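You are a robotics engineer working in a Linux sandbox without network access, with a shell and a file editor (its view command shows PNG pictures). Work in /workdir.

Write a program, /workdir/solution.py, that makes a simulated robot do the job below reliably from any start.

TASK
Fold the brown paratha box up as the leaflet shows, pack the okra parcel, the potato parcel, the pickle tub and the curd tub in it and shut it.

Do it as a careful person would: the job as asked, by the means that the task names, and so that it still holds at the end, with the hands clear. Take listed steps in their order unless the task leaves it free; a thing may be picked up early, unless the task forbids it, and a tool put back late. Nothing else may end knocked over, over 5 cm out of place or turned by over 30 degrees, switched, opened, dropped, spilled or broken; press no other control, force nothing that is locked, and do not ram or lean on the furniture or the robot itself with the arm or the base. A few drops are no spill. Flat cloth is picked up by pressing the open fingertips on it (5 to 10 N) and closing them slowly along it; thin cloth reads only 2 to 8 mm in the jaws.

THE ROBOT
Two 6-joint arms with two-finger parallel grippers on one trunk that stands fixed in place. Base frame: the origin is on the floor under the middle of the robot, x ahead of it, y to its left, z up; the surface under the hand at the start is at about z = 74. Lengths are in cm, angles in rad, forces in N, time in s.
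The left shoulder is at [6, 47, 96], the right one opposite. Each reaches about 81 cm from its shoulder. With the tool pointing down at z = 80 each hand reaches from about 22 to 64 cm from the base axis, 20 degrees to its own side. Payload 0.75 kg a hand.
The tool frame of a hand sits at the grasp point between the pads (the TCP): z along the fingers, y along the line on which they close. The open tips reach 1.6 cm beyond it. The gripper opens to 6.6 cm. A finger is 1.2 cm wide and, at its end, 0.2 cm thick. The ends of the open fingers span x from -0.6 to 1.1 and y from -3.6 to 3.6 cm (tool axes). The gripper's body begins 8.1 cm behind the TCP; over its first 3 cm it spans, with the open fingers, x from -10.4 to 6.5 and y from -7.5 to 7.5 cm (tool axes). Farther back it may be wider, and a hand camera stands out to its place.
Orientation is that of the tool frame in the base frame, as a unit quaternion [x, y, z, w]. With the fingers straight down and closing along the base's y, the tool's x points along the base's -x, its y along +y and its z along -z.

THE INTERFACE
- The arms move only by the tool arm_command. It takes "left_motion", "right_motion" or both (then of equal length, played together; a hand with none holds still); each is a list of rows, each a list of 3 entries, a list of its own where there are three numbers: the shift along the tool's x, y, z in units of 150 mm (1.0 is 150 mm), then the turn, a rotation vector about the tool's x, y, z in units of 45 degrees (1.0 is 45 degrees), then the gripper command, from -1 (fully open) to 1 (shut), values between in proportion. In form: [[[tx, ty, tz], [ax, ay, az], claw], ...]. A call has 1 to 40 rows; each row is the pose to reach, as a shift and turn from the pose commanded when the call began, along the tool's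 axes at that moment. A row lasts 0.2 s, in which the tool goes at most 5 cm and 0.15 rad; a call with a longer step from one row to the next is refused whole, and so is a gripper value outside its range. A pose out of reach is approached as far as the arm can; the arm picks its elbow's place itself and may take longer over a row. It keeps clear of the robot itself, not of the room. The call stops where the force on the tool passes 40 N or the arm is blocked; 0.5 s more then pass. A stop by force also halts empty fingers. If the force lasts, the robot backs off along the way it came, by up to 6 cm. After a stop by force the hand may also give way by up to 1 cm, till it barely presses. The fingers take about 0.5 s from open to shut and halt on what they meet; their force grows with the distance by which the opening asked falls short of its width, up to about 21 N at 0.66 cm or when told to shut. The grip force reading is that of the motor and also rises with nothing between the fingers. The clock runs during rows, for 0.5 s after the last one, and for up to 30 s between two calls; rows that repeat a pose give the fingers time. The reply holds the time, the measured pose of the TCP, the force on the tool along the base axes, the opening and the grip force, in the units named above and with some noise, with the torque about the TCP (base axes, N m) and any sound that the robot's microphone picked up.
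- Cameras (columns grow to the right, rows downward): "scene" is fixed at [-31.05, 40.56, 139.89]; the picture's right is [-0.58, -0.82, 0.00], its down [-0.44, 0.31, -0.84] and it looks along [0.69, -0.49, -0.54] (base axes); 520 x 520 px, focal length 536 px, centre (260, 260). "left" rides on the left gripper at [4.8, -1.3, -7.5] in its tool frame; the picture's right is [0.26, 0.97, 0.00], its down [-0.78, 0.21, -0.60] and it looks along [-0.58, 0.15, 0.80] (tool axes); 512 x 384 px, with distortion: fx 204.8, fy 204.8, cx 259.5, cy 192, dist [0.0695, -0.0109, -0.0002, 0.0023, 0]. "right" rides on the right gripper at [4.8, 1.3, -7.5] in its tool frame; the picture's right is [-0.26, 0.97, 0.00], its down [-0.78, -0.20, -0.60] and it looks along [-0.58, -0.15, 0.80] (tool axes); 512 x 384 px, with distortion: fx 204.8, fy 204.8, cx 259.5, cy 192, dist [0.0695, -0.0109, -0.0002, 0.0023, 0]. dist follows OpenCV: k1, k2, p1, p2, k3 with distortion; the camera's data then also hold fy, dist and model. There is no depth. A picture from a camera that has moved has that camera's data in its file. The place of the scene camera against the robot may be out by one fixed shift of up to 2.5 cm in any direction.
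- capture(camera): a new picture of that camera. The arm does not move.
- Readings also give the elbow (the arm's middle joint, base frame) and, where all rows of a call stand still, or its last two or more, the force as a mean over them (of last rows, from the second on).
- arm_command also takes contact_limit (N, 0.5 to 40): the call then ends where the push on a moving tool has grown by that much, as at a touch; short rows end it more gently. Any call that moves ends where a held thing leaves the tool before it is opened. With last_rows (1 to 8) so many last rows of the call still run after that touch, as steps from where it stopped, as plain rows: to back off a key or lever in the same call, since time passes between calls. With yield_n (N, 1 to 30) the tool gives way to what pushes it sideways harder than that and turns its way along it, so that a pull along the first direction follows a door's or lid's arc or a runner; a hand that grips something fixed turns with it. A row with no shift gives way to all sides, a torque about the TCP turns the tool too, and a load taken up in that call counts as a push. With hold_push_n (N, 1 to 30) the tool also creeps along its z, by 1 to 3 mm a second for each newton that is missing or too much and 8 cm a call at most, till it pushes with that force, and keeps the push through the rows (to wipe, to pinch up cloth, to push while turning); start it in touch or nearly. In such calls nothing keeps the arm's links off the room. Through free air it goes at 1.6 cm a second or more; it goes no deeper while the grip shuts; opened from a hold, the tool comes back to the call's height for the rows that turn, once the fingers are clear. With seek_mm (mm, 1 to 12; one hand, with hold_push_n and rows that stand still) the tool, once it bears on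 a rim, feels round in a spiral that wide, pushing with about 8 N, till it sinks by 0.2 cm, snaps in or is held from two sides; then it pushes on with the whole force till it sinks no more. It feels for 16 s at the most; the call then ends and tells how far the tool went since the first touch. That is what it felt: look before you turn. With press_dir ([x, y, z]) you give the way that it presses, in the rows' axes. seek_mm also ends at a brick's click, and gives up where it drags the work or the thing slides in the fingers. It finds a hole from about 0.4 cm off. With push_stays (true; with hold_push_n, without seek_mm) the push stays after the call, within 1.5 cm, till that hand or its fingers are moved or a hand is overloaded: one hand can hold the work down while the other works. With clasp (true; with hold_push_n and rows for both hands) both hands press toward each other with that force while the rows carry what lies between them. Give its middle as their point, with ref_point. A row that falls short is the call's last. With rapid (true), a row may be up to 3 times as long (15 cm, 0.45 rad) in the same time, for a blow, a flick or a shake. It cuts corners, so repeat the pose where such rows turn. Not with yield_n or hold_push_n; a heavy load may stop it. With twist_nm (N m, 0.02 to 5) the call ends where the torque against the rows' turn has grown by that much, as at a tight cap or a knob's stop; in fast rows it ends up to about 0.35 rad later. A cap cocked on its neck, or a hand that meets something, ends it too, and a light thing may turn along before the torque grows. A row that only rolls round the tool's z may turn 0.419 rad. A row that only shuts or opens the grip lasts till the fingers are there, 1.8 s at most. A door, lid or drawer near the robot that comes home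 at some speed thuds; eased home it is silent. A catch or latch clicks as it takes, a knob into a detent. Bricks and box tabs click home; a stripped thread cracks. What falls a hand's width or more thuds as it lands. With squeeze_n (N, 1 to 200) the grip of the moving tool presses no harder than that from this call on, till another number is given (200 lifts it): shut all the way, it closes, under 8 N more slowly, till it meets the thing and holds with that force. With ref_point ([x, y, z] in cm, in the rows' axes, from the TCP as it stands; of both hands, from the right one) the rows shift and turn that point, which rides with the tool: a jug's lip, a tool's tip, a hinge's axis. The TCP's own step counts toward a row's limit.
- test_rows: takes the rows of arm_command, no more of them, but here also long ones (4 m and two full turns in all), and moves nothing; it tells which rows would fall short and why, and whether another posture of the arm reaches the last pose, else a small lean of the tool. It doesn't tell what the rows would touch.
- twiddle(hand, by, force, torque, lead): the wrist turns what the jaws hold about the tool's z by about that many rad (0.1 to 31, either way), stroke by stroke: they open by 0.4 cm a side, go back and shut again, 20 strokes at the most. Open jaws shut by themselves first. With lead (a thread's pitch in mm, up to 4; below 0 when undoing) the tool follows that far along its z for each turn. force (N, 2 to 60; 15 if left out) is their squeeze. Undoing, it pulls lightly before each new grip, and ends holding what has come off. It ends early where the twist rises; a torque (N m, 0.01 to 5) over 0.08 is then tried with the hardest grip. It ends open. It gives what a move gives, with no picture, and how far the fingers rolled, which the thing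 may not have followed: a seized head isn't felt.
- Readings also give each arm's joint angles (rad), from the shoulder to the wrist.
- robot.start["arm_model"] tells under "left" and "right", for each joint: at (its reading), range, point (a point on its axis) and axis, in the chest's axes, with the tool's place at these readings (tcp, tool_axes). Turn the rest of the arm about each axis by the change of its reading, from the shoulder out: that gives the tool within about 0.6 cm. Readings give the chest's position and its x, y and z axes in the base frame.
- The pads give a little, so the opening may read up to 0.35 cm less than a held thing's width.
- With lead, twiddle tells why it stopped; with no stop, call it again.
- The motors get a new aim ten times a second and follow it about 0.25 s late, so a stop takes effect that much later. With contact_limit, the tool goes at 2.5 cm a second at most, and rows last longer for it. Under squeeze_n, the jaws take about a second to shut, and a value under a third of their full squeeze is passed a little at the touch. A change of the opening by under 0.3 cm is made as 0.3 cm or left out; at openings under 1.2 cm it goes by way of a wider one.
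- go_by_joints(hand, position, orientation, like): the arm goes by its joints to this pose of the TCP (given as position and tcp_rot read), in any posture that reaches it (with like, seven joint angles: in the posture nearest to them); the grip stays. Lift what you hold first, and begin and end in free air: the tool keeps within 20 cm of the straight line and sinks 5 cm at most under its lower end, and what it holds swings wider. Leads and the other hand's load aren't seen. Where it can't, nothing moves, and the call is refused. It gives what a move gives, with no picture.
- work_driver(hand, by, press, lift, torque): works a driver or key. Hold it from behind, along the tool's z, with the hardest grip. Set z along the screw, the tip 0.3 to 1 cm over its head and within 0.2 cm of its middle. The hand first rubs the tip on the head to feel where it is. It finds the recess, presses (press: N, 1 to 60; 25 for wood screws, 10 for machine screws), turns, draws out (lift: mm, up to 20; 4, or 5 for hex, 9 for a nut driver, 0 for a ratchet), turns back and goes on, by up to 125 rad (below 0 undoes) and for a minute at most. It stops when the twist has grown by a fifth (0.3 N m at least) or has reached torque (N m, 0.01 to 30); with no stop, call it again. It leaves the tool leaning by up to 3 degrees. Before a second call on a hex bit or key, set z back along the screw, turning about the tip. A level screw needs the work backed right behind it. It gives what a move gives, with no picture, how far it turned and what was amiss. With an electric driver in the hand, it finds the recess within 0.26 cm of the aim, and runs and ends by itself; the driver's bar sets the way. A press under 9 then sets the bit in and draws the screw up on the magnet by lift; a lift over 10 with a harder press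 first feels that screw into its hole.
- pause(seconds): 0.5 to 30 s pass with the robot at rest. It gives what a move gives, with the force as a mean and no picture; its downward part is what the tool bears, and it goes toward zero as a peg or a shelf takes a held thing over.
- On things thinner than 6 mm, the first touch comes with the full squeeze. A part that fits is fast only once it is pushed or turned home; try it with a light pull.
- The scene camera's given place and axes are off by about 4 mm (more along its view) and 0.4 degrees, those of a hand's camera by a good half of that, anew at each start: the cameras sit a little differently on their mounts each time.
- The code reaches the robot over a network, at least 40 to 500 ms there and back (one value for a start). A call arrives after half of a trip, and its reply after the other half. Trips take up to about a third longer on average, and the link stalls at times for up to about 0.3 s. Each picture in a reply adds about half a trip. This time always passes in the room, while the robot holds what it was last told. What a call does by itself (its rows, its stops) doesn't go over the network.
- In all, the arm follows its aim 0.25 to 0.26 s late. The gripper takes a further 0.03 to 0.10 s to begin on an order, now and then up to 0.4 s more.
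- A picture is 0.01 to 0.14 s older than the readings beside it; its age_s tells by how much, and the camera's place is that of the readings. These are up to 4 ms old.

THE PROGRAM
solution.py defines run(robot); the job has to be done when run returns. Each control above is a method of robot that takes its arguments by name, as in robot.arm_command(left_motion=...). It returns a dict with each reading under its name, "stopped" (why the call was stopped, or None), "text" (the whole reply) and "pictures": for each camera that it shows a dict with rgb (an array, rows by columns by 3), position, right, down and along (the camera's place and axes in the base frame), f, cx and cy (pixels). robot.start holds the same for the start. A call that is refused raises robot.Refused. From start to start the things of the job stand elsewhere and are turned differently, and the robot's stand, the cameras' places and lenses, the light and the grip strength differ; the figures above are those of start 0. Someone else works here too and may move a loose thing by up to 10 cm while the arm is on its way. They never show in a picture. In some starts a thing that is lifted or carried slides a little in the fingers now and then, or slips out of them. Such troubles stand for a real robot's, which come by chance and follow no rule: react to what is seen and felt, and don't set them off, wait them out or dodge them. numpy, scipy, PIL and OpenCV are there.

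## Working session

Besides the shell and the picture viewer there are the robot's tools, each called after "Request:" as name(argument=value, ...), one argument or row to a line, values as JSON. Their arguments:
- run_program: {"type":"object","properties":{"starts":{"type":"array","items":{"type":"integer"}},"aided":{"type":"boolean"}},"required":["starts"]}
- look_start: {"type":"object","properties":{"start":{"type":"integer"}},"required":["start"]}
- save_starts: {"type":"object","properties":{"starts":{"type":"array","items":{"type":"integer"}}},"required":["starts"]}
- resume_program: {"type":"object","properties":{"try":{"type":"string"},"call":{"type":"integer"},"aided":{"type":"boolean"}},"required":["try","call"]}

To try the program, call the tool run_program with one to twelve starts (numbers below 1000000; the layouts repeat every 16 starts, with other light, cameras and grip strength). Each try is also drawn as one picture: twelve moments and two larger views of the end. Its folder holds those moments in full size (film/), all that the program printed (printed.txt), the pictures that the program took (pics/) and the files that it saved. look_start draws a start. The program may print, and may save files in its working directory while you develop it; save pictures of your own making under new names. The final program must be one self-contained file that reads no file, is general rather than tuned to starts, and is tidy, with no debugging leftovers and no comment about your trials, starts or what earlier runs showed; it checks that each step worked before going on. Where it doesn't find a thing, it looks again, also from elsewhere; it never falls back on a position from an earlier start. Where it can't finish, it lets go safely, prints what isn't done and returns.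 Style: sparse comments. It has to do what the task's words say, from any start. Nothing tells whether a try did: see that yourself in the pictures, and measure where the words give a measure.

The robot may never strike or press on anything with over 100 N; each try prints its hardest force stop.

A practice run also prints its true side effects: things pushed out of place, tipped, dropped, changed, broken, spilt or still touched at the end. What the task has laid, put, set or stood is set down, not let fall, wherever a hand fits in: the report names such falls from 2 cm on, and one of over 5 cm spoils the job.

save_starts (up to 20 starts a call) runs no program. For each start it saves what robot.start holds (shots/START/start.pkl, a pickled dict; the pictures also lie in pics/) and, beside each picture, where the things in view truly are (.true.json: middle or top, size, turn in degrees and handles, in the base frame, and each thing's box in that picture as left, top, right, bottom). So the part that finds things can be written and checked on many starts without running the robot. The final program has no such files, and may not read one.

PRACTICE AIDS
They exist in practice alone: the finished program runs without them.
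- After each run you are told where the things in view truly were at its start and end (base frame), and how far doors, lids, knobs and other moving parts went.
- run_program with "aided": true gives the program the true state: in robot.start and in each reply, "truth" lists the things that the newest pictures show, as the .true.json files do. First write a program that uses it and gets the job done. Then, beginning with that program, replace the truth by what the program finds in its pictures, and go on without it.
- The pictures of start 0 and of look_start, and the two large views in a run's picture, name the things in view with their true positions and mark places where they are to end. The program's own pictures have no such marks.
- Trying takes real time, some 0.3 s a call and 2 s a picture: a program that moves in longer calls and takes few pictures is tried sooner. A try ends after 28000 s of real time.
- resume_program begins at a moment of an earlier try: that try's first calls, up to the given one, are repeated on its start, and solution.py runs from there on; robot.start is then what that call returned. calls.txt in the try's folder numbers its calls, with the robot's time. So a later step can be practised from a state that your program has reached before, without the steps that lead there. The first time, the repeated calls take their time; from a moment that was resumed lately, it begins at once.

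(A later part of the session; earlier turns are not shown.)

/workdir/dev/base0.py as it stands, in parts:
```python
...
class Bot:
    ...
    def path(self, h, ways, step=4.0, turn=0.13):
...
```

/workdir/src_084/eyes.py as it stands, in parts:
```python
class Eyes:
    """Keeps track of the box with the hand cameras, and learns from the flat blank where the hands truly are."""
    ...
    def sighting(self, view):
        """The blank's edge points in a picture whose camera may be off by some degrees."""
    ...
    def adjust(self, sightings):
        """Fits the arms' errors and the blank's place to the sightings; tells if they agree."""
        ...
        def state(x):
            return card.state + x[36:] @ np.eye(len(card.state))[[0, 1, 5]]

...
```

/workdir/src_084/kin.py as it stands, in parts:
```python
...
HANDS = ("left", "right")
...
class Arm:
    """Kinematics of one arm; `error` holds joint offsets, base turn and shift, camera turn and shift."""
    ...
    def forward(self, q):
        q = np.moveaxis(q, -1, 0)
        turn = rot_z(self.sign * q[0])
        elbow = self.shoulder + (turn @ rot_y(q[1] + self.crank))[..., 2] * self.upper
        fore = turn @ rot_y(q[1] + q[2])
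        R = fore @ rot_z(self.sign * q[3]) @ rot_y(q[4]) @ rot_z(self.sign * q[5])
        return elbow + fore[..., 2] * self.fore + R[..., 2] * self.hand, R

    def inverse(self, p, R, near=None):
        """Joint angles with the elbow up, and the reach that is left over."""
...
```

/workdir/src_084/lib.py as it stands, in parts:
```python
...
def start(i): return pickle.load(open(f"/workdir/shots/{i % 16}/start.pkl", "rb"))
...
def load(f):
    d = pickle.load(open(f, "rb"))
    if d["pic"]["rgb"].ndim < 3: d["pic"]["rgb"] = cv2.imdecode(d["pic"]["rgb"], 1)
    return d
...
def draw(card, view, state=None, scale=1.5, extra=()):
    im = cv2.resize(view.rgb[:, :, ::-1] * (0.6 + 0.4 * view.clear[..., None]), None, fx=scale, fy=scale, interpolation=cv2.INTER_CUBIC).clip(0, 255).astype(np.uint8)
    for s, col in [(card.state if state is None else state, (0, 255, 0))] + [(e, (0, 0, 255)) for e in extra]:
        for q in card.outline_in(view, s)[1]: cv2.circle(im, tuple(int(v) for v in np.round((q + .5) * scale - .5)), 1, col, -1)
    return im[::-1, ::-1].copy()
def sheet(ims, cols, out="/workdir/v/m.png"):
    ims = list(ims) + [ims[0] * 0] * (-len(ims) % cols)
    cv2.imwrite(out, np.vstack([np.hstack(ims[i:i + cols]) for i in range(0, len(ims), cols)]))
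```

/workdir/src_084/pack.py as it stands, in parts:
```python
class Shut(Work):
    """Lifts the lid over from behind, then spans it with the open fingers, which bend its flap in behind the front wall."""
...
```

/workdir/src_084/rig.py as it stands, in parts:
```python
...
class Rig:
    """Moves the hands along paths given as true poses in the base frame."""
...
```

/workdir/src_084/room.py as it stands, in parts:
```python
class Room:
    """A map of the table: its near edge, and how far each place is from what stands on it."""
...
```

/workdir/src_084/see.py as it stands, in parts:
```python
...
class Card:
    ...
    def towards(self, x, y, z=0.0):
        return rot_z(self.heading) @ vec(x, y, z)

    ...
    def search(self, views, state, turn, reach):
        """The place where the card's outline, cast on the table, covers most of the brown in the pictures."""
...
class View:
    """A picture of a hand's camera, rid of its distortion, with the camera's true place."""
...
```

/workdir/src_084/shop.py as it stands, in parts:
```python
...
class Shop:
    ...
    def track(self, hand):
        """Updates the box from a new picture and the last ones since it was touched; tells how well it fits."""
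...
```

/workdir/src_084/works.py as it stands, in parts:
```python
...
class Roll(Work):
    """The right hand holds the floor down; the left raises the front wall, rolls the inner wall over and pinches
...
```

View /workdir/v/m.png

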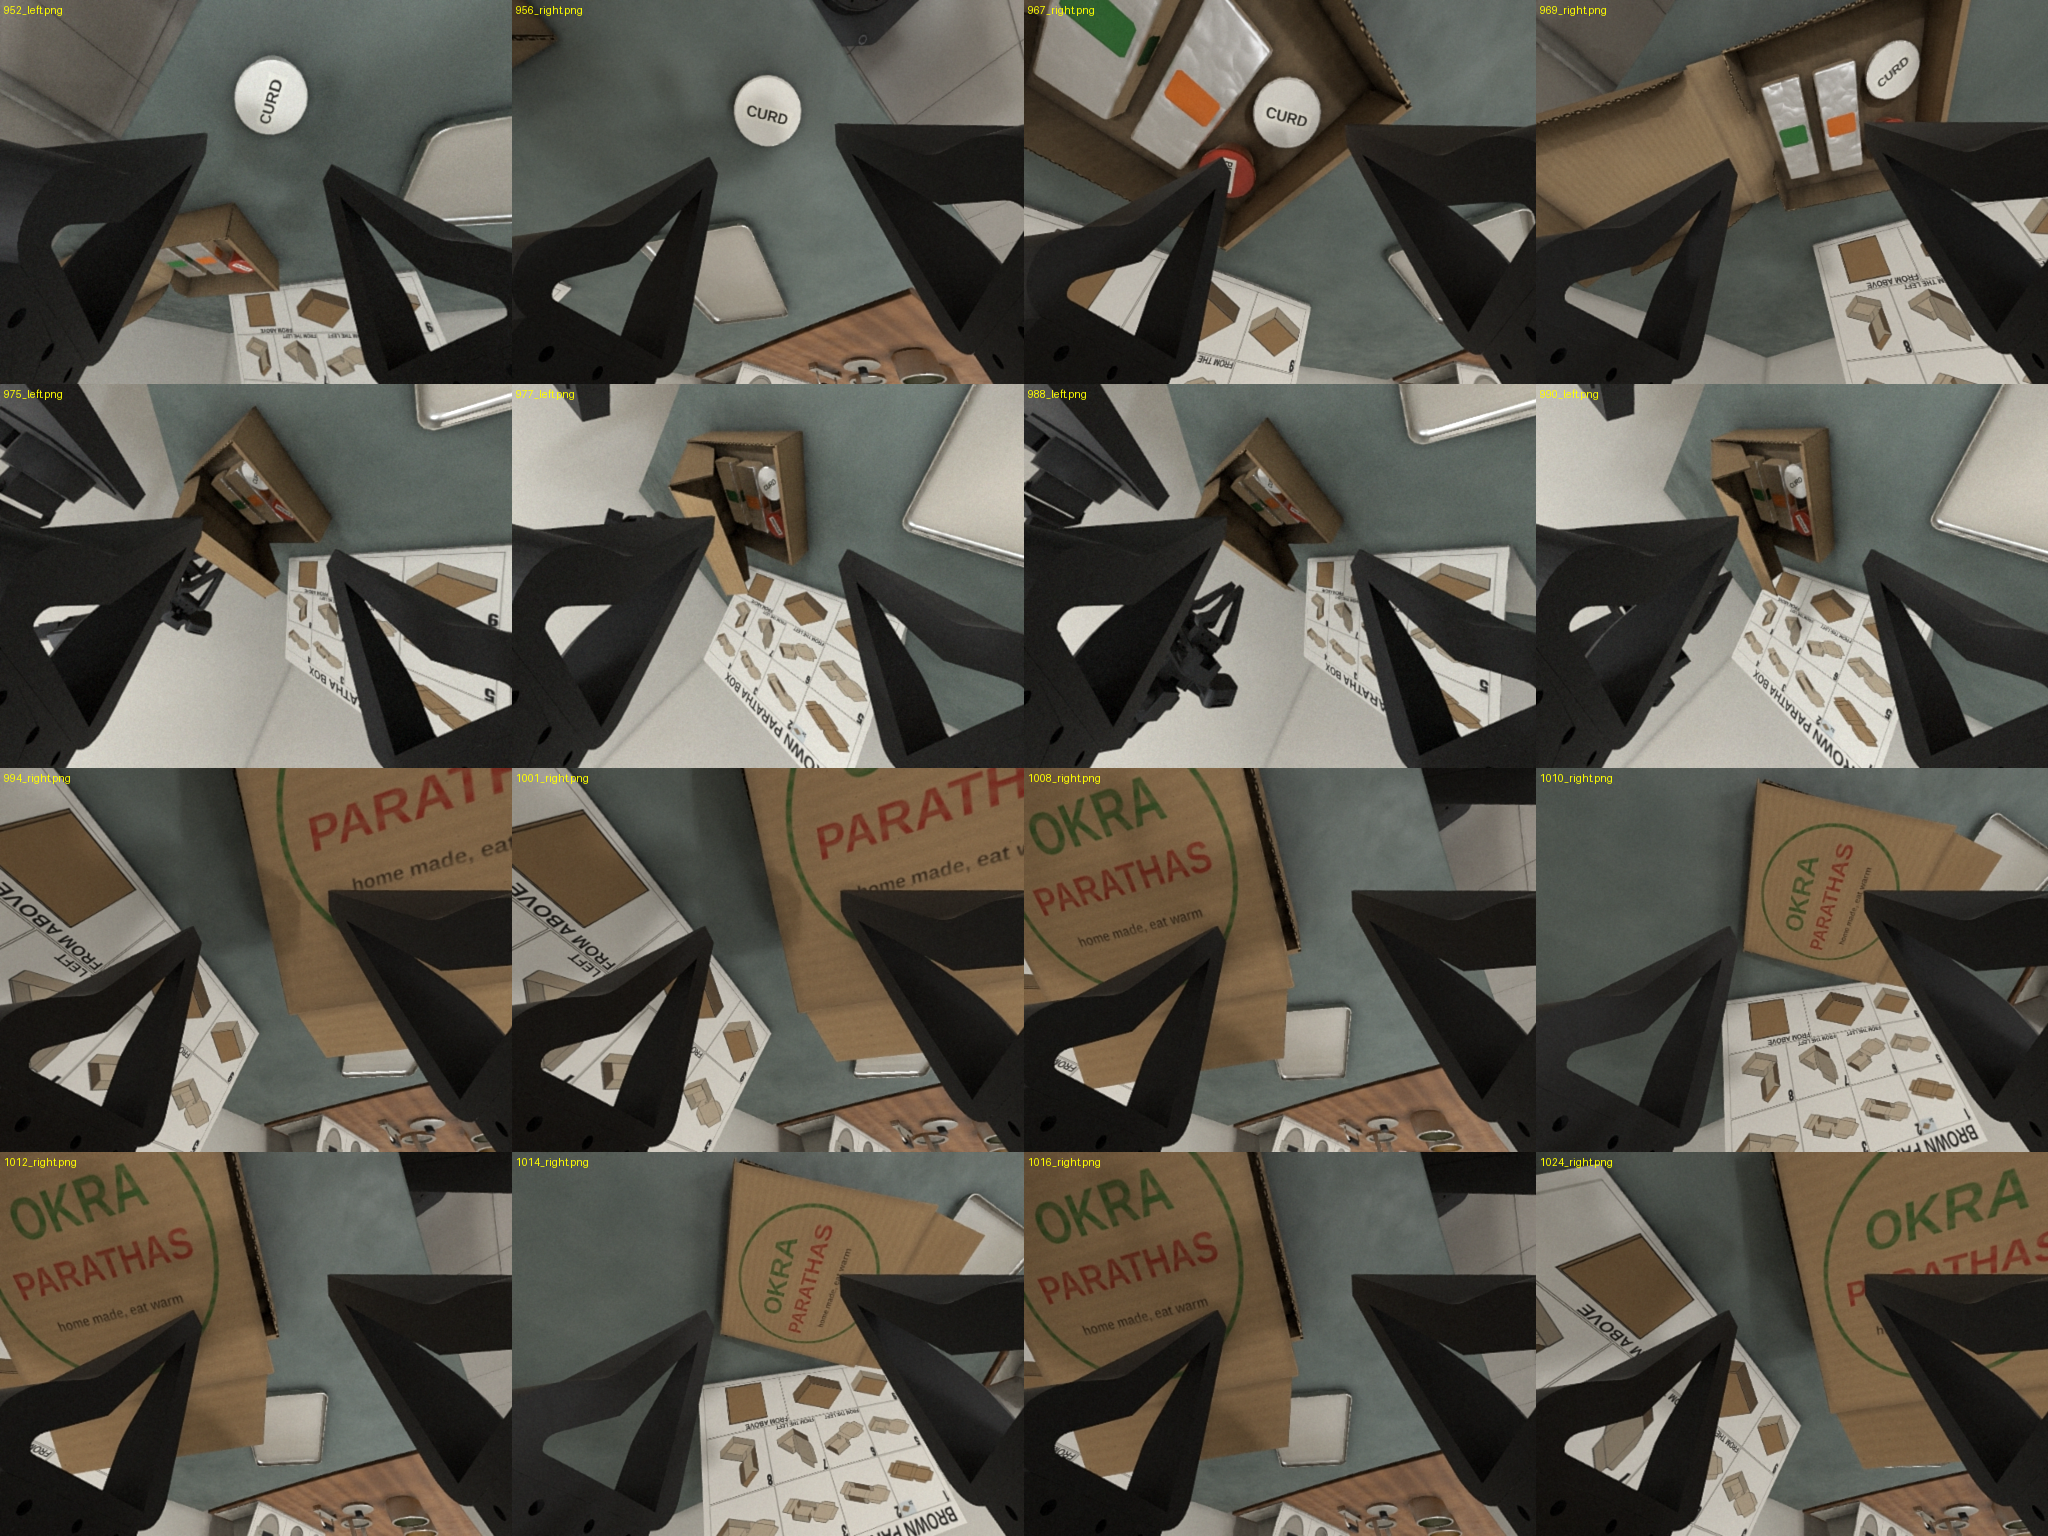

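View /workdir/v/m2.png

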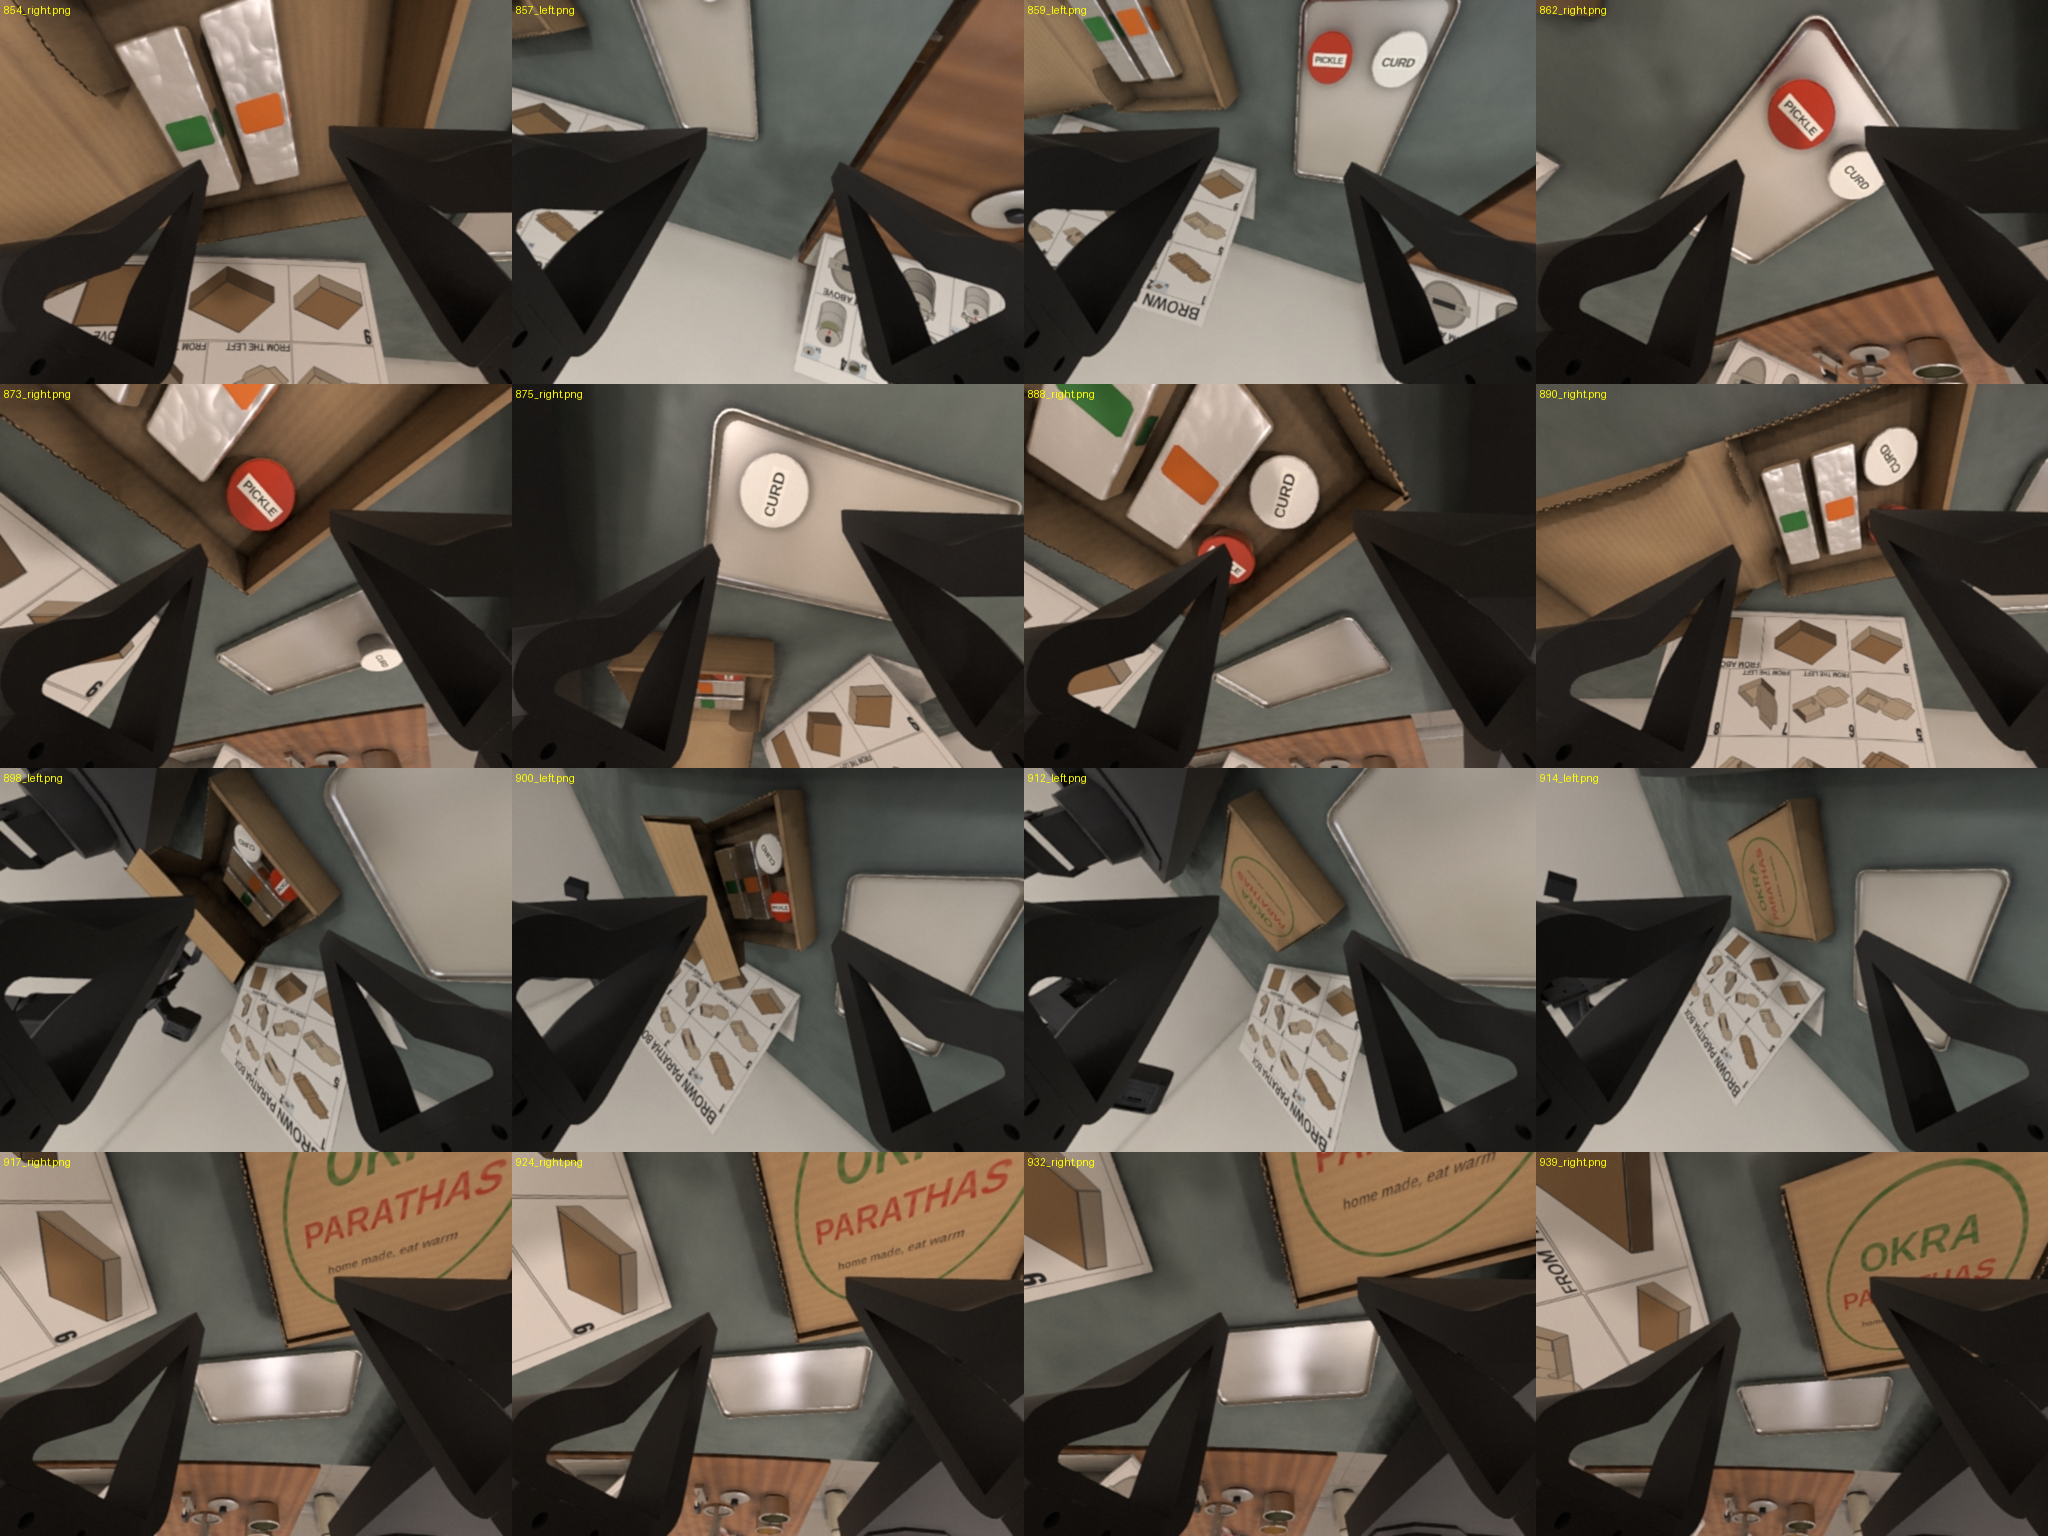

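```bash
cd /workdir/src; cat dbg.py; cat go.sh; ls . probes; cat ../runs/085_start212/pics/988_left.json | head -c 900
```

```text
import sys, types, pickle, os, time as _time, traceback
np.set_printoptions(precision=2, suppress=True, linewidth=250)
_log = open("log.txt", "w", buffering=1)
def log(*a):
    print(*a, file=_log)
_STD = ("stops so far", "time", "left_", "right_", "left j", "right j", "chest")
_short = lambda k: "".join(w[0] for w in k.split())
class Spy:
    def __init__(s, robot):
        s.robot, s.start, s.Refused, s.calls, s.truth, s.rig, s.unsure = robot, robot.start, robot.Refused, 0, {}, None, ()
        s.take(robot.start); s.shown, s.until = {}, 1e9
    def take(s, r):
        for t in r.get("truth") or []:
            s.truth[t["name"].replace("brown paratha box ", "")] = dict(t, call=s.calls)
    def brief(s):
        b = s.truth.get("brown paratha box")
        if not b: return ""
        return "| %s %.0f %s " % (b["centre"], (b["yaw"] % 360) - 180, b["tilt"] or "") + " ".join("%s=%.0f" % (_short(k), t["now"]) for k, t in sorted(s.truth.items()) if "now" in t and abs(t["now"]) > 0.9 and t["call"] == s.calls)
    def moved(s):
        out = ""
        for k, t in s.truth.items():
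            if "now" not in t and "centre" in t and k != "brown paratha box":
                v = np.r_[t["centre"], t.get("yaw", 0) / 15, t.get("tilt", 0) / 15]
                if k in s.shown and np.abs(v - s.shown[k]).max() > 0.15: out += " MOVED %s %s y%.0f t%.0f" % (k, t["centre"], t.get("yaw", 0), t.get("tilt", 0))
                if k not in s.shown or np.abs(v - s.shown[k]).max() > 0.15: s.shown[k] = v
        return out
    def __getattr__(s, name):
        def call(**kw):
            r = getattr(s.robot, name)(**kw)
            s.calls += 1; s.take(r)
            if name == "arm_command" and s.rig:
                rig = s.rig; rig.reading = r
                h = "left" if "left_motion" in kw else "right"
                extra = [l[:110] for l in r["text"].split("\n") if not l.startswith(_STD)]
                p, R = rig.pose(h); g, G = rig.goal(h)
                log(s.calls, "t%.1f" % r["time"], h[0], len(kw[h + "_motion"]), "at", p, "err", p - g, np.degrees(rotvec(R @ G.T)).round(1), "F", rig.force(h), "gap", rig.gap(h), r[h + "_finger_force"], *extra, s.brief() + s.moved())
            return r
        return call
SPY = None
def after(cls, name):
    def deco(f):
        old = getattr(cls, name)
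        def new(self, *a, **k):
            out = old(self, *a, **k); f(self, out, *a, **k); return out
        setattr(cls, name, new)
    return deco
def before(cls, name):
    def deco(f):
        old = getattr(cls, name)
        def new(self, *a, **k):
            f(self, *a, **k); return old(self, *a, **k)
        setattr(cls, name, new)
    return deco
def true_state(card):
    T = SPY.truth; s = card.state.copy()
    if "brown paratha box" not in T: return s
    b = T["brown paratha box"]
    s[:2] = b["centre"][:2]; s[5] = wrap(math.radians(b["yaw"] + 180))
    for n in card.NAMES[1:]:
        if n in T: s[card.index(n)] = math.radians(T[n].get("now", 0))
    return s
def compare(card, *tag):
    s = true_state(card); e = card.state - s
    log("SEE", SPY.calls, *tag, card.state[:2], "%.0f" % math.degrees(card.heading), "err", e[:2], "%.1f" % math.degrees(wrap(e[5])),
        " ".join("%s=%.0f/%.0f" % (_short(n), card[n], math.degrees(s[card.index(n)])) for n in card.NAMES[1:] if abs(wrap(e[card.index(n)])) > 0.09 or n in getattr(SPY, "unsure", ())))
@after(Rig, "__init__")
def _(rig, out, robot): SPY.rig = rig
@after(Rig, "look")
def _(rig, pic, camera):
    ok, jpg = cv2.imencode(".png", np.asarray(pic["rgb"], np.uint8))
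    pickle.dump(dict(pic=dict(pic, rgb=jpg), truth=SPY.truth, error={h: a.error for h, a in rig.arms.items()}, state=SPY.eyes.card.state.copy(), unsure=dict(SPY.job.shop.unsure) if SPY.job.shop else {}, locked=SPY.eyes.card.locked, tints=SPY.eyes.tints[camera].astype(np.float32) if camera in HANDS else None), open("p%04d.pkl" % SPY.calls, "wb"))
@after(Eyes, "__init__")
def _(eyes, out, rig): SPY.eyes = eyes
@after(Eyes, "sighting")
def _(eyes, s, view):
    if not s: log("CAL no sighting", SPY.calls)
@after(Eyes, "adjust")
def _(eyes, ok, S):
    if not ok or len(S) > 15: log("CAL", SPY.calls, len(S), ok)
@after(Eyes, "calibrate")
def _(eyes, out):
    compare(eyes.card, "calibrated")
def name_of(w): return getattr(w, "title", type(w).__name__)
@after(Shop, "track")
def _(shop, share, hand):
    SPY.unsure = tuple(shop.unsure); compare(shop.card, hand[0] + str(len(shop.views)), "share %.2f" % share)
@after(Shop, "plan")
def _(shop, plan, work):
    b, s, m = shop.rate(work, shop.card.place[None])
    log("PLAN", SPY.calls, name_of(work), "here", work.options[b[0]], "slack %.1f room %.1f" % (s[0], shop.room_for(work.shapes, shop.card.place[None])[0]), *(("->", plan[1] * (1, 1, 57.3), plan[2]) if plan else ()))
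@before(Shop, "withdraw")
def _(shop, *a): log("BALK", SPY.calls, traceback.format_exc().strip().split("\n")[-6:-2])
import random
@after(Fold, "take")
def _(w, out, k, rest): log("TAKE", SPY.calls, w.name, "rest %.0f inside %.1f depth %.2f" % (rest, *out), "skew", k.skew)
@after(Fold, "pick")
def _(w, out, k, rest): log("TAKE", SPY.calls, w.name, "rest %.0f inside %.1f depth %.2f" % (rest, *out), "skew", k.skew, "pick sq %.1f" % w.rig.squeeze(w.hand))
@after(Fold, "swing")
def _(w, out, *a): log("BEND", SPY.calls, "to %.0f" % out)
@after(Pack, "recheck")
def _(w, *a): SPY.unsure = (); compare(w.card, "recheck share 0.00")
@after(Fold, "bend")
def _(w, out, *a): log("BEND", SPY.calls, "to %.0f" % out)
@before(Shop, "hover")
def _(shop, *a):
    if shop.rig.reading["time"] > SPY.until: SPY.until = 1e9; raise Trouble("time is up")
@before(Pack, "fetch")
def _(w, *a):
    if w.rig.reading["time"] > SPY.until: SPY.until = 1e9; raise Trouble("time is up")
@after(Pack, "route")
def _(w, r, item): log("ROUTE", SPY.calls, r[0].name, r[1], r[2], r[3] * (1, 1, 1, 57.3), r[4] * (1, 1, 1, 57.3))
@after(Pack, "sight")
def _(w, ok, item, view, near, reach):
    t = SPY.truth.get(item.name)
    if t and (ok or reach < 20):
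        e = item.place[:3] - vec(*t["centre"][:2], t["foot_top_z"][0]) if ok else ""
        log("ITEM", SPY.calls, item.name, ok, "%.2f" % item.score, t["centre"], "err", e, "%.0f" % math.degrees(wrap(2 * (item.place[3] - math.radians(t["yaw"]))) / 2) if ok and "parcel" in item.name else "")
@after(Pack, "bring")
def _(w, ok, hand, item, *a): log("BRING", SPY.calls, item.name, ok, w.rig.gap(hand))
BUDGET = dict(survey=400, sides=420, ears=280, inner_wall=220, front_wall=170, roll=300, lid_flaps=520, back_ears=130, back_wall=250, pack=520, shut=220)
def save(job, k):
    robot, job.rig.robot = job.rig.robot, None
    views, job.shop.views = job.shop.views, []
    pickle.dump((dict(job.__dict__, steps=None), SPY.calls, SPY.truth), open("ck%d.pkl" % k, "wb"))
    job.rig.robot, job.shop.views = robot, views
    log("CK", k, "call", SPY.calls, "t %.0f" % job.rig.reading["time"], "real %.0f" % (_time.time() - _T0), "next", job.steps[k].__name__ if k < len(job.steps) else "")
_T0 = _time.time()
_m = sys.modules["sol"] = types.ModuleType("sol")
for _n, _c in list(globals().items()):
    if isinstance(_c, type) and _c.__module__ == Rig.__module__ and _c is not Rig or _c is Rig: setattr(_m, _n, _c)
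for _c in vars(_m).values():
    if isinstance(_c, type): _c.__module__ = "sol"
def drive(robot, last=99, resume=None):
    global SPY
    SPY = Spy(robot); job = SPY.job = Job(SPY); first = 0
    if robot.start["time"] > 5:
        import glob
        for f in glob.glob("/workdir/runs/%s/ck*.pkl" % resume):
            d, calls, truth = pickle.load(open(f, "rb"))
            if abs(d["rig"].reading["time"] - robot.start["time"]) < 6 and np.abs(d["rig"].joints("right") - job.rig.joints("right")).max() < 0.01:
                first = int(re.search(r"ck(\d+)", f)[1]); job.__dict__.update(d, steps=job.steps)
                job.rig.robot, job.rig.reading, SPY.calls, SPY.rig, SPY.eyes = SPY, robot.start, calls, job.rig, job.eyes
                SPY.truth = dict(truth, **SPY.truth); break
        else: log("FAIL no checkpoint"); return
    for k in range(first, min(last, len(job.steps))):
        SPY.until = job.rig.reading["time"] + BUDGET[job.steps[k].__name__]
        try:
            job.steps[k]()
        except Exception as e:
            log("FAIL", SPY.calls, job.steps[k].__name__, repr(e))
            if not isinstance(e, Trouble): log(traceback.format_exc())
            if not job.shop: return
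            job.shop.withdraw()
        save(job, k + 1)
        if job.rig.reading["time"] > 2800: break
    log("END")
#!/bin/bash
# go.sh [last step] [resume glob]
cd /workdir/src
printf 'def run(robot):\n    drive(robot, %s, "%s")\n' "${1:-99}" "$2" > /tmp/runner.py
./mk.sh $(ls kin.py rig.py see.py eyes.py room.py shop.py works.py items.py pack.py job.py -U 2>/dev/null) dbg.py /tmp/runner.py
.:
b0.py
b1.py
b2.py
b3.py
bench.pkl
c1.py
cks.py
dbg.py
ed.py
ends.py
eyes.py
f1.py
f10.py
f11.py
f2.py
f3.py
f4.py
f5.py
f6.py
f7.py
f8.py
f9.py
folds.py
go.sh
h1.py
h2.py
h3.py
h4.py
items.py
job.py
k1.py
k2.py
k3.py
k4.py
k5.py
kin.py
lg.py
lg2.py
lib.py
main.py
mk.sh
o1.py
o2.py
o3.py
o4.py
p1.py
p2.py
pack.py
ph.py
plot.py
probes
q1.py
q2.py
q3.py
r1.py
rig.py
room.py
rooms.py
see.py
shop.py
smoke_probe.py
sw.py
t1.py
t10.py
t11.py
t12.py
t13.py
t14.py
t15.py
t16.py
t17.py
t2.py
t3.py
t4.py
t5.py
t6.py
t7.py
t8.py
t9.py
tail_pics.py
works.py

probes:
body.py
hook.py
hook2.py
pick1.py
pick2.py
swing.py
upset.py
{"position": [51.69, 13.59, 95.9], "right": [0.8336, 0.2352, -0.4999], "down": [0.5255, -0.0581, 0.8489], "along": [0.1706, -0.9702, -0.172], "f": 204.8, "cx": 259.5, "cy": 192.0, "fy": 204.8, "dist": [0.0695, -0.0109, -0.0002, 0.0023, 0], "model": "radial", "age_s": 0.023}
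```

Request:
save_starts(
  starts=[212,777778,213],
)

```text
shots/212: start.pkl, pics/000_scene.true.json, pics/000_right.true.json, pics/000_left.true.json
shots/777778: start.pkl, pics/000_scene.true.json, pics/000_right.true.json, pics/000_left.true.json
shots/213: start.pkl, pics/000_scene.true.json, pics/000_right.true.json, pics/000_left.true.json
```

```bash
cd /workdir/src; cat lib.py; sed -n 1,40p t11.py; ls ../runs | sed 's/_.*//' | uniq -c | tail -22 | tr '\n' ' '; ls ../runs/085_start212/pics | sort -n | head -12; nproc
```

```text
"""Offline harness."""
import os, sys, pickle, glob, time, json
D = os.path.dirname(os.path.abspath(__file__))
for _f in os.environ.get("PARTS", "kin.py rig.py see.py eyes.py room.py shop.py works.py items.py pack.py job.py").split():
    if os.path.exists(f"{D}/{_f}"): exec(compile(open(f"{D}/{_f}").read(), _f, "exec"))
np.set_printoptions(precision=2, suppress=True, linewidth=200)
def start(i): return pickle.load(open(f"/workdir/shots/{i % 16}/start.pkl", "rb"))
class Fake:
    def __init__(s, i): s.start = start(i)
def load(f):
    d = pickle.load(open(f, "rb"))
    if d["pic"]["rgb"].ndim < 3: d["pic"]["rgb"] = cv2.imdecode(d["pic"]["rgb"], 1)
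    return d
def true_state(card, T):
    b = T["brown paratha box"]; s = np.zeros(len(card.state))
    s[:2] = b["centre"][:2]; s[5] = wrap(math.radians(b["yaw"] + 180))
    for n in card.NAMES[1:]:
        if n in T: s[card.index(n)] = math.radians(T[n].get("now", 0))
    return s
def replay(run, i, last=20):
    fs = sorted(glob.glob(f"/workdir/runs/{run:03d}_start{i}/p*.pkl"))[:last]
    ds = [load(f) for f in fs]
    rig = Rig(Fake(i)); E = Eyes(rig)
    for h in HANDS: rig.arms[h].error = ds[-1]["error"][h]
    E.card.state = ds[-1]["state"]
    V = [View(d["pic"], rig.arms[d["pic"]["camera"]], E.tints[d["pic"]["camera"]]) for d in ds if d["pic"]["camera"] in HANDS]
    return rig, E, V, ds[-1]["truth"]
def view_of(f, i):
    d = load(f); h = d["pic"]["camera"]; arm = Arm(h, start(i)); arm.error = d["error"][h]
    return View(d["pic"], arm, d["tints"].astype(float)), d
def draw(card, view, state=None, scale=1.5, extra=()):
    im = cv2.resize(view.rgb[:, :, ::-1] * (0.6 + 0.4 * view.clear[..., None]), None, fx=scale, fy=scale, interpolation=cv2.INTER_CUBIC).clip(0, 255).astype(np.uint8)
    for s, col in [(card.state if state is None else state, (0, 255, 0))] + [(e, (0, 0, 255)) for e in extra]:
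        for q in card.outline_in(view, s)[1]: cv2.circle(im, tuple(int(v) for v in np.round((q + .5) * scale - .5)), 1, col, -1)
    return im[::-1, ::-1].copy()
def sheet(ims, cols, out="/workdir/v/m.png"):
    ims = list(ims) + [ims[0] * 0] * (-len(ims) % cols)
    cv2.imwrite(out, np.vstack([np.hstack(ims[i:i + cols]) for i in range(0, len(ims), cols)]))
"""smoke test with a robot that follows its commands"""
from lib import *
import traceback
class Refused(Exception): pass
class Bot:
    Refused=Refused
    def __init__(s,i):
        s.start=start(i); s.r={k:v for k,v in s.start.items() if k not in("pictures","arm_model")}
        s.arms={h:Arm(h,s.start) for h in HANDS}
        s.q={h:np.array(s.r[h+"_joint angles"])[Arm.USED] for h in HANDS}
        s.calls=s.rows=s.pics=0; s.width={h:0 for h in HANDS}; s.click=0; s.worst=9; s.where=""
    def arm_command(s,left_motion=None,right_motion=None,**kw):
        h="left" if left_motion else "right"; m=left_motion or right_motion
        assert 1<=len(m)<=40
        a=s.arms[h]; p0,R0=a.forward(s.q[h]); p,R=p0,R0
        for t,w,c in m:
            p1,R1=p0+R0@np.array(t)*15,R0@rot(np.array(w)*math.pi/4)
            assert np.linalg.norm(p1-p)<=5 and np.linalg.norm(rotvec(R.T@R1))<=0.15 and -1<=c<=1 and np.isfinite(t+w).all()
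            p,R=p1,R1; s.q[h],spare=a.inverse(p,R,s.q[h])
            lim=min(14*np.minimum(s.q[h]-a.range[:,0],a.range[:,1]-s.q[h]).min(),spare,a.off_trunk(p,R)+0.5)
            if lim<0: print("      LIMIT",s.calls,h,p,"%.1f"%lim,s.q[h],[f.name for f in traceback.extract_stack()[-7:-2]]) if s.where!=s.calls else 0; s.where=s.calls
        q=np.zeros(7); q[Arm.USED]=s.q[h]; s.calls+=1; s.rows+=len(m)
        s.r=dict(s.r,stopped=None,text="heard: click, click" if s.click else ""); s.r[h+"_joint angles"]=list(q); s.r[h+"_position"]=list(p)
        s.r[h+"_finger_gap"]=max(min(3.3-3.39*c,6.6),s.width[h]); s.r[h+"_finger_force"]=9; s.r[h+"_ft_force"]=[0,0,20]
        return s.r
    def go_by_joints(s,hand,position,orientation,like):
        s.q[hand]=np.array(like)[Arm.USED]; s.calls+=1
        s.r=dict(s.r,stopped=None,text=""); s.r[hand+"_joint angles"]=list(like); s.r[hand+"_position"]=list(position); return s.r
class V:
    def __init__(s): s.clear=s.bare=np.ones((9,9))
    def project(s,p): return p[...,:2]*0+4
    sample=staticmethod(View.sample)
def view(self,hand): B.pics+=1; return V()
Eyes.view=view
Arm.give=lambda *a:np.zeros(6)
Arm.droop=lambda *a:(np.zeros(6),np.zeros(6))
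Card.track=lambda self,view,unsure:0.9
def spot(self,view,near,reach):
    t=TRUE[self.name]
    if np.linalg.norm(t[:2]-near[:2])>reach+1: return 0,vec(*near[:3],0)
      8 063       1 064      12 065       6 066       1 067      12 068       1 069       6 071      12 072      12 073      12 074       8 075      12 076      12 077      12 078      12 079      10 080      12 081      12 082      12 083      12 084      12 085 000_left.json
000_left.png
000_right.json
000_right.png
000_scene.json
000_scene.png
001_right.json
001_right.png
002_left.json
002_left.png
008_right.json
008_right.png
2
```

```bash
cd /workdir/src; cat > tidy.py <<'EOF'
"""Rebuilds the program's views of a tidy run from its saved pictures."""
from lib import *
from PIL import Image
class Ghost:
    def __init__(s, n): s.start = pickle.load(open(f"/workdir/shots/{n}/start.pkl", "rb"))
def axes_of(p):
    u, _, vt = np.linalg.svd(np.column_stack([p["right"], p["down"], p["along"]])); return u @ vt
def pictures(run, n, rig):
    mounts = {}
    for h in HANDS:
        pic = rig.robot.start["pictures"][h]; p, R = rig.arms[h].forward(np.array(rig.robot.start[h + "_joint angles"])[Arm.USED])
        mounts[h] = R.T @ (np.array(pic["position"]) - p), R.T @ axes_of(pic)
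    fs = sorted(glob.glob(f"/workdir/runs/{run:03d}_start{n}/pics/*t.png"), key=lambda f: int(os.path.basename(f).split("_")[0]))
    out = []
    for f in fs:
        k, h = os.path.basename(f)[:-4].split("_")
        if int(k) == 0: continue
        pic = json.load(open(f[:-3] + "json")); R = axes_of(pic) @ mounts[h][1].T
        pic.update(file=f, k=int(k), camera=h, joints=rig.arms[h].inverse(np.array(pic["position"]) - R @ mounts[h][0], R)[0])
        out.append(pic)
    return out
def view(E, pic):
    return View(dict(pic, rgb=np.asarray(Image.open(pic["file"]).convert("RGB"))), E.rig.arms[pic["camera"]], E.tints[pic["camera"]])
def recover(run, n):
    cache = f"/workdir/v/rec{run}_{n}.pkl"
    rig = Rig(Ghost(n)); E = Eyes(rig); P = pictures(run, n, rig)
    if os.path.exists(cache):
        errors, E.tints, E.card.state, edge, dist = pickle.load(open(cache, "rb"))
        for h in HANDS: rig.arms[h].error = errors[h]
    else:
        E.card.state[:2] = 38, -20
        E.card.state = E.card.search([view(E, p) for p in P[:2]], E.card.state, 70, 35)
        S, V = [], []
        for p in P[2:20]:
            V.append(view(E, p)); s = E.sighting(V[-1])
            if s and E.adjust(S + [s]): S.append(s)
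        for v in V: v.place()
        room = Room(V, E.card); edge, dist = room.edge, room.distance
        for p in P[20:-16]: view(E, p)
        print("calibrated", len(S), E.card.place)
        pickle.dump(({h: rig.arms[h].error for h in HANDS}, E.tints, E.card.state, edge, dist), open(cache, "wb"))
    room = Room.__new__(Room); room.edge, room.distance = edge, dist
    return rig, E, P, room
def show(card, *tag):
    print(*tag, card.place * (1, 1, 57.3), " ".join("%s=%.0f" % ("".join(w[0] for w in n.split()), card[n]) for n in card.NAMES[1:] if n not in card.locked))
def packed(card, place):
    card.state[[0, 1, 5]] = place; card.locked = Roll.LOCKS
    for n in card.NAMES[1:]: card[n] = 90
    card["back wall"], card["lid"], card["lid flap"] = 20, -2, 60
EOF
cat > u1.py <<'EOF'
from tidy import *
for n, place, ks in ((212, (50.5, -26, -0.42), (969, 975, 977, 988, 990)), (777778, (34, -24, 0.33), (890, 898, 900, 912, 914))):
    rig, E, P, room = recover(85, n); card = E.card; K = {p["k"]: p for p in P}; ims = []
    packed(card, place)
    v = view(E, K[ks[0]])
    for _ in range(2): share = card.track([v], {"back wall": (0, 60), "lid": (-30, 30), "lid flap": (40, 100)})
    show(card, n, "before", share); ims.append(draw(card, v, scale=1.2))
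    card.state[:2] += card.towards(0, 2)[:2]
    for pair, lowest, guess in ((ks[1:3], 84, (90, 52)), (ks[3:], 0, (90, 90))):
        card["back wall"], card["lid"] = guess
        if lowest == 0: card["lid flap"] = 86
        V = []
        for k in pair:
            V.append(view(E, K[k])); share = card.track(V, dict(Shut.LOOSE, **{"back wall": (lowest, 96)})); show(card, n, k, "%.2f" % share)
        ims += [draw(card, v, scale=1.2) for v in V]
    sheet(ims, 3, f"/workdir/v/m{n}.png")
EOF
time python3 u1.py
```

```text
calibrated 18 [ 43.   -26.03  -0.1 ]
212 before 0.9732441471571907 [ 45.96 -28.64 -24.34] bw=22 l=-0 lf=60 lbe=90 llw=90 rbe=91 rlw=90
212 975 0.96 [ 47.75 -24.46 -24.79] bw=89 l=53 lf=62 lbe=90 llw=90 rbe=91 rlw=90
212 977 0.98 [ 47.73 -24.52 -25.08] bw=92 l=50 lf=63 lbe=90 llw=90 rbe=90 rlw=90
212 988 0.96 [ 47.66 -24.6  -24.23] bw=60 l=89 lf=86 lbe=90 llw=90 rbe=90 rlw=90
212 990 0.89 [ 47.63 -24.64 -24.5 ] bw=64 l=85 lf=84 lbe=90 llw=90 rbe=91 rlw=90
calibrated 18 [ 35.11 -36.94   0.05]
777778 before 0.9697986577181208 [ 34.83 -25.36  18.46] bw=20 l=0 lf=60 lbe=90 llw=90 rbe=89 rlw=89
777778 898 0.96 [ 33.4  -20.63  17.71] bw=87 l=53 lf=64 lbe=90 llw=90 rbe=89 rlw=90
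777778 900 0.92 [ 33.4  -20.63  18.06] bw=86 l=54 lf=64 lbe=90 llw=90 rbe=89 rlw=91
777778 912 0.98 [ 33.34 -20.52  18.06] bw=91 l=91 lf=7 lbe=90 llw=90 rbe=89 rlw=91
777778 914 0.97 [ 33.29 -20.55  18.08] bw=88 l=93 lf=12 lbe=90 llw=90 rbe=89 rlw=91
real	0m29.451s
user	0m34.829s
sys	0m0.204s
```

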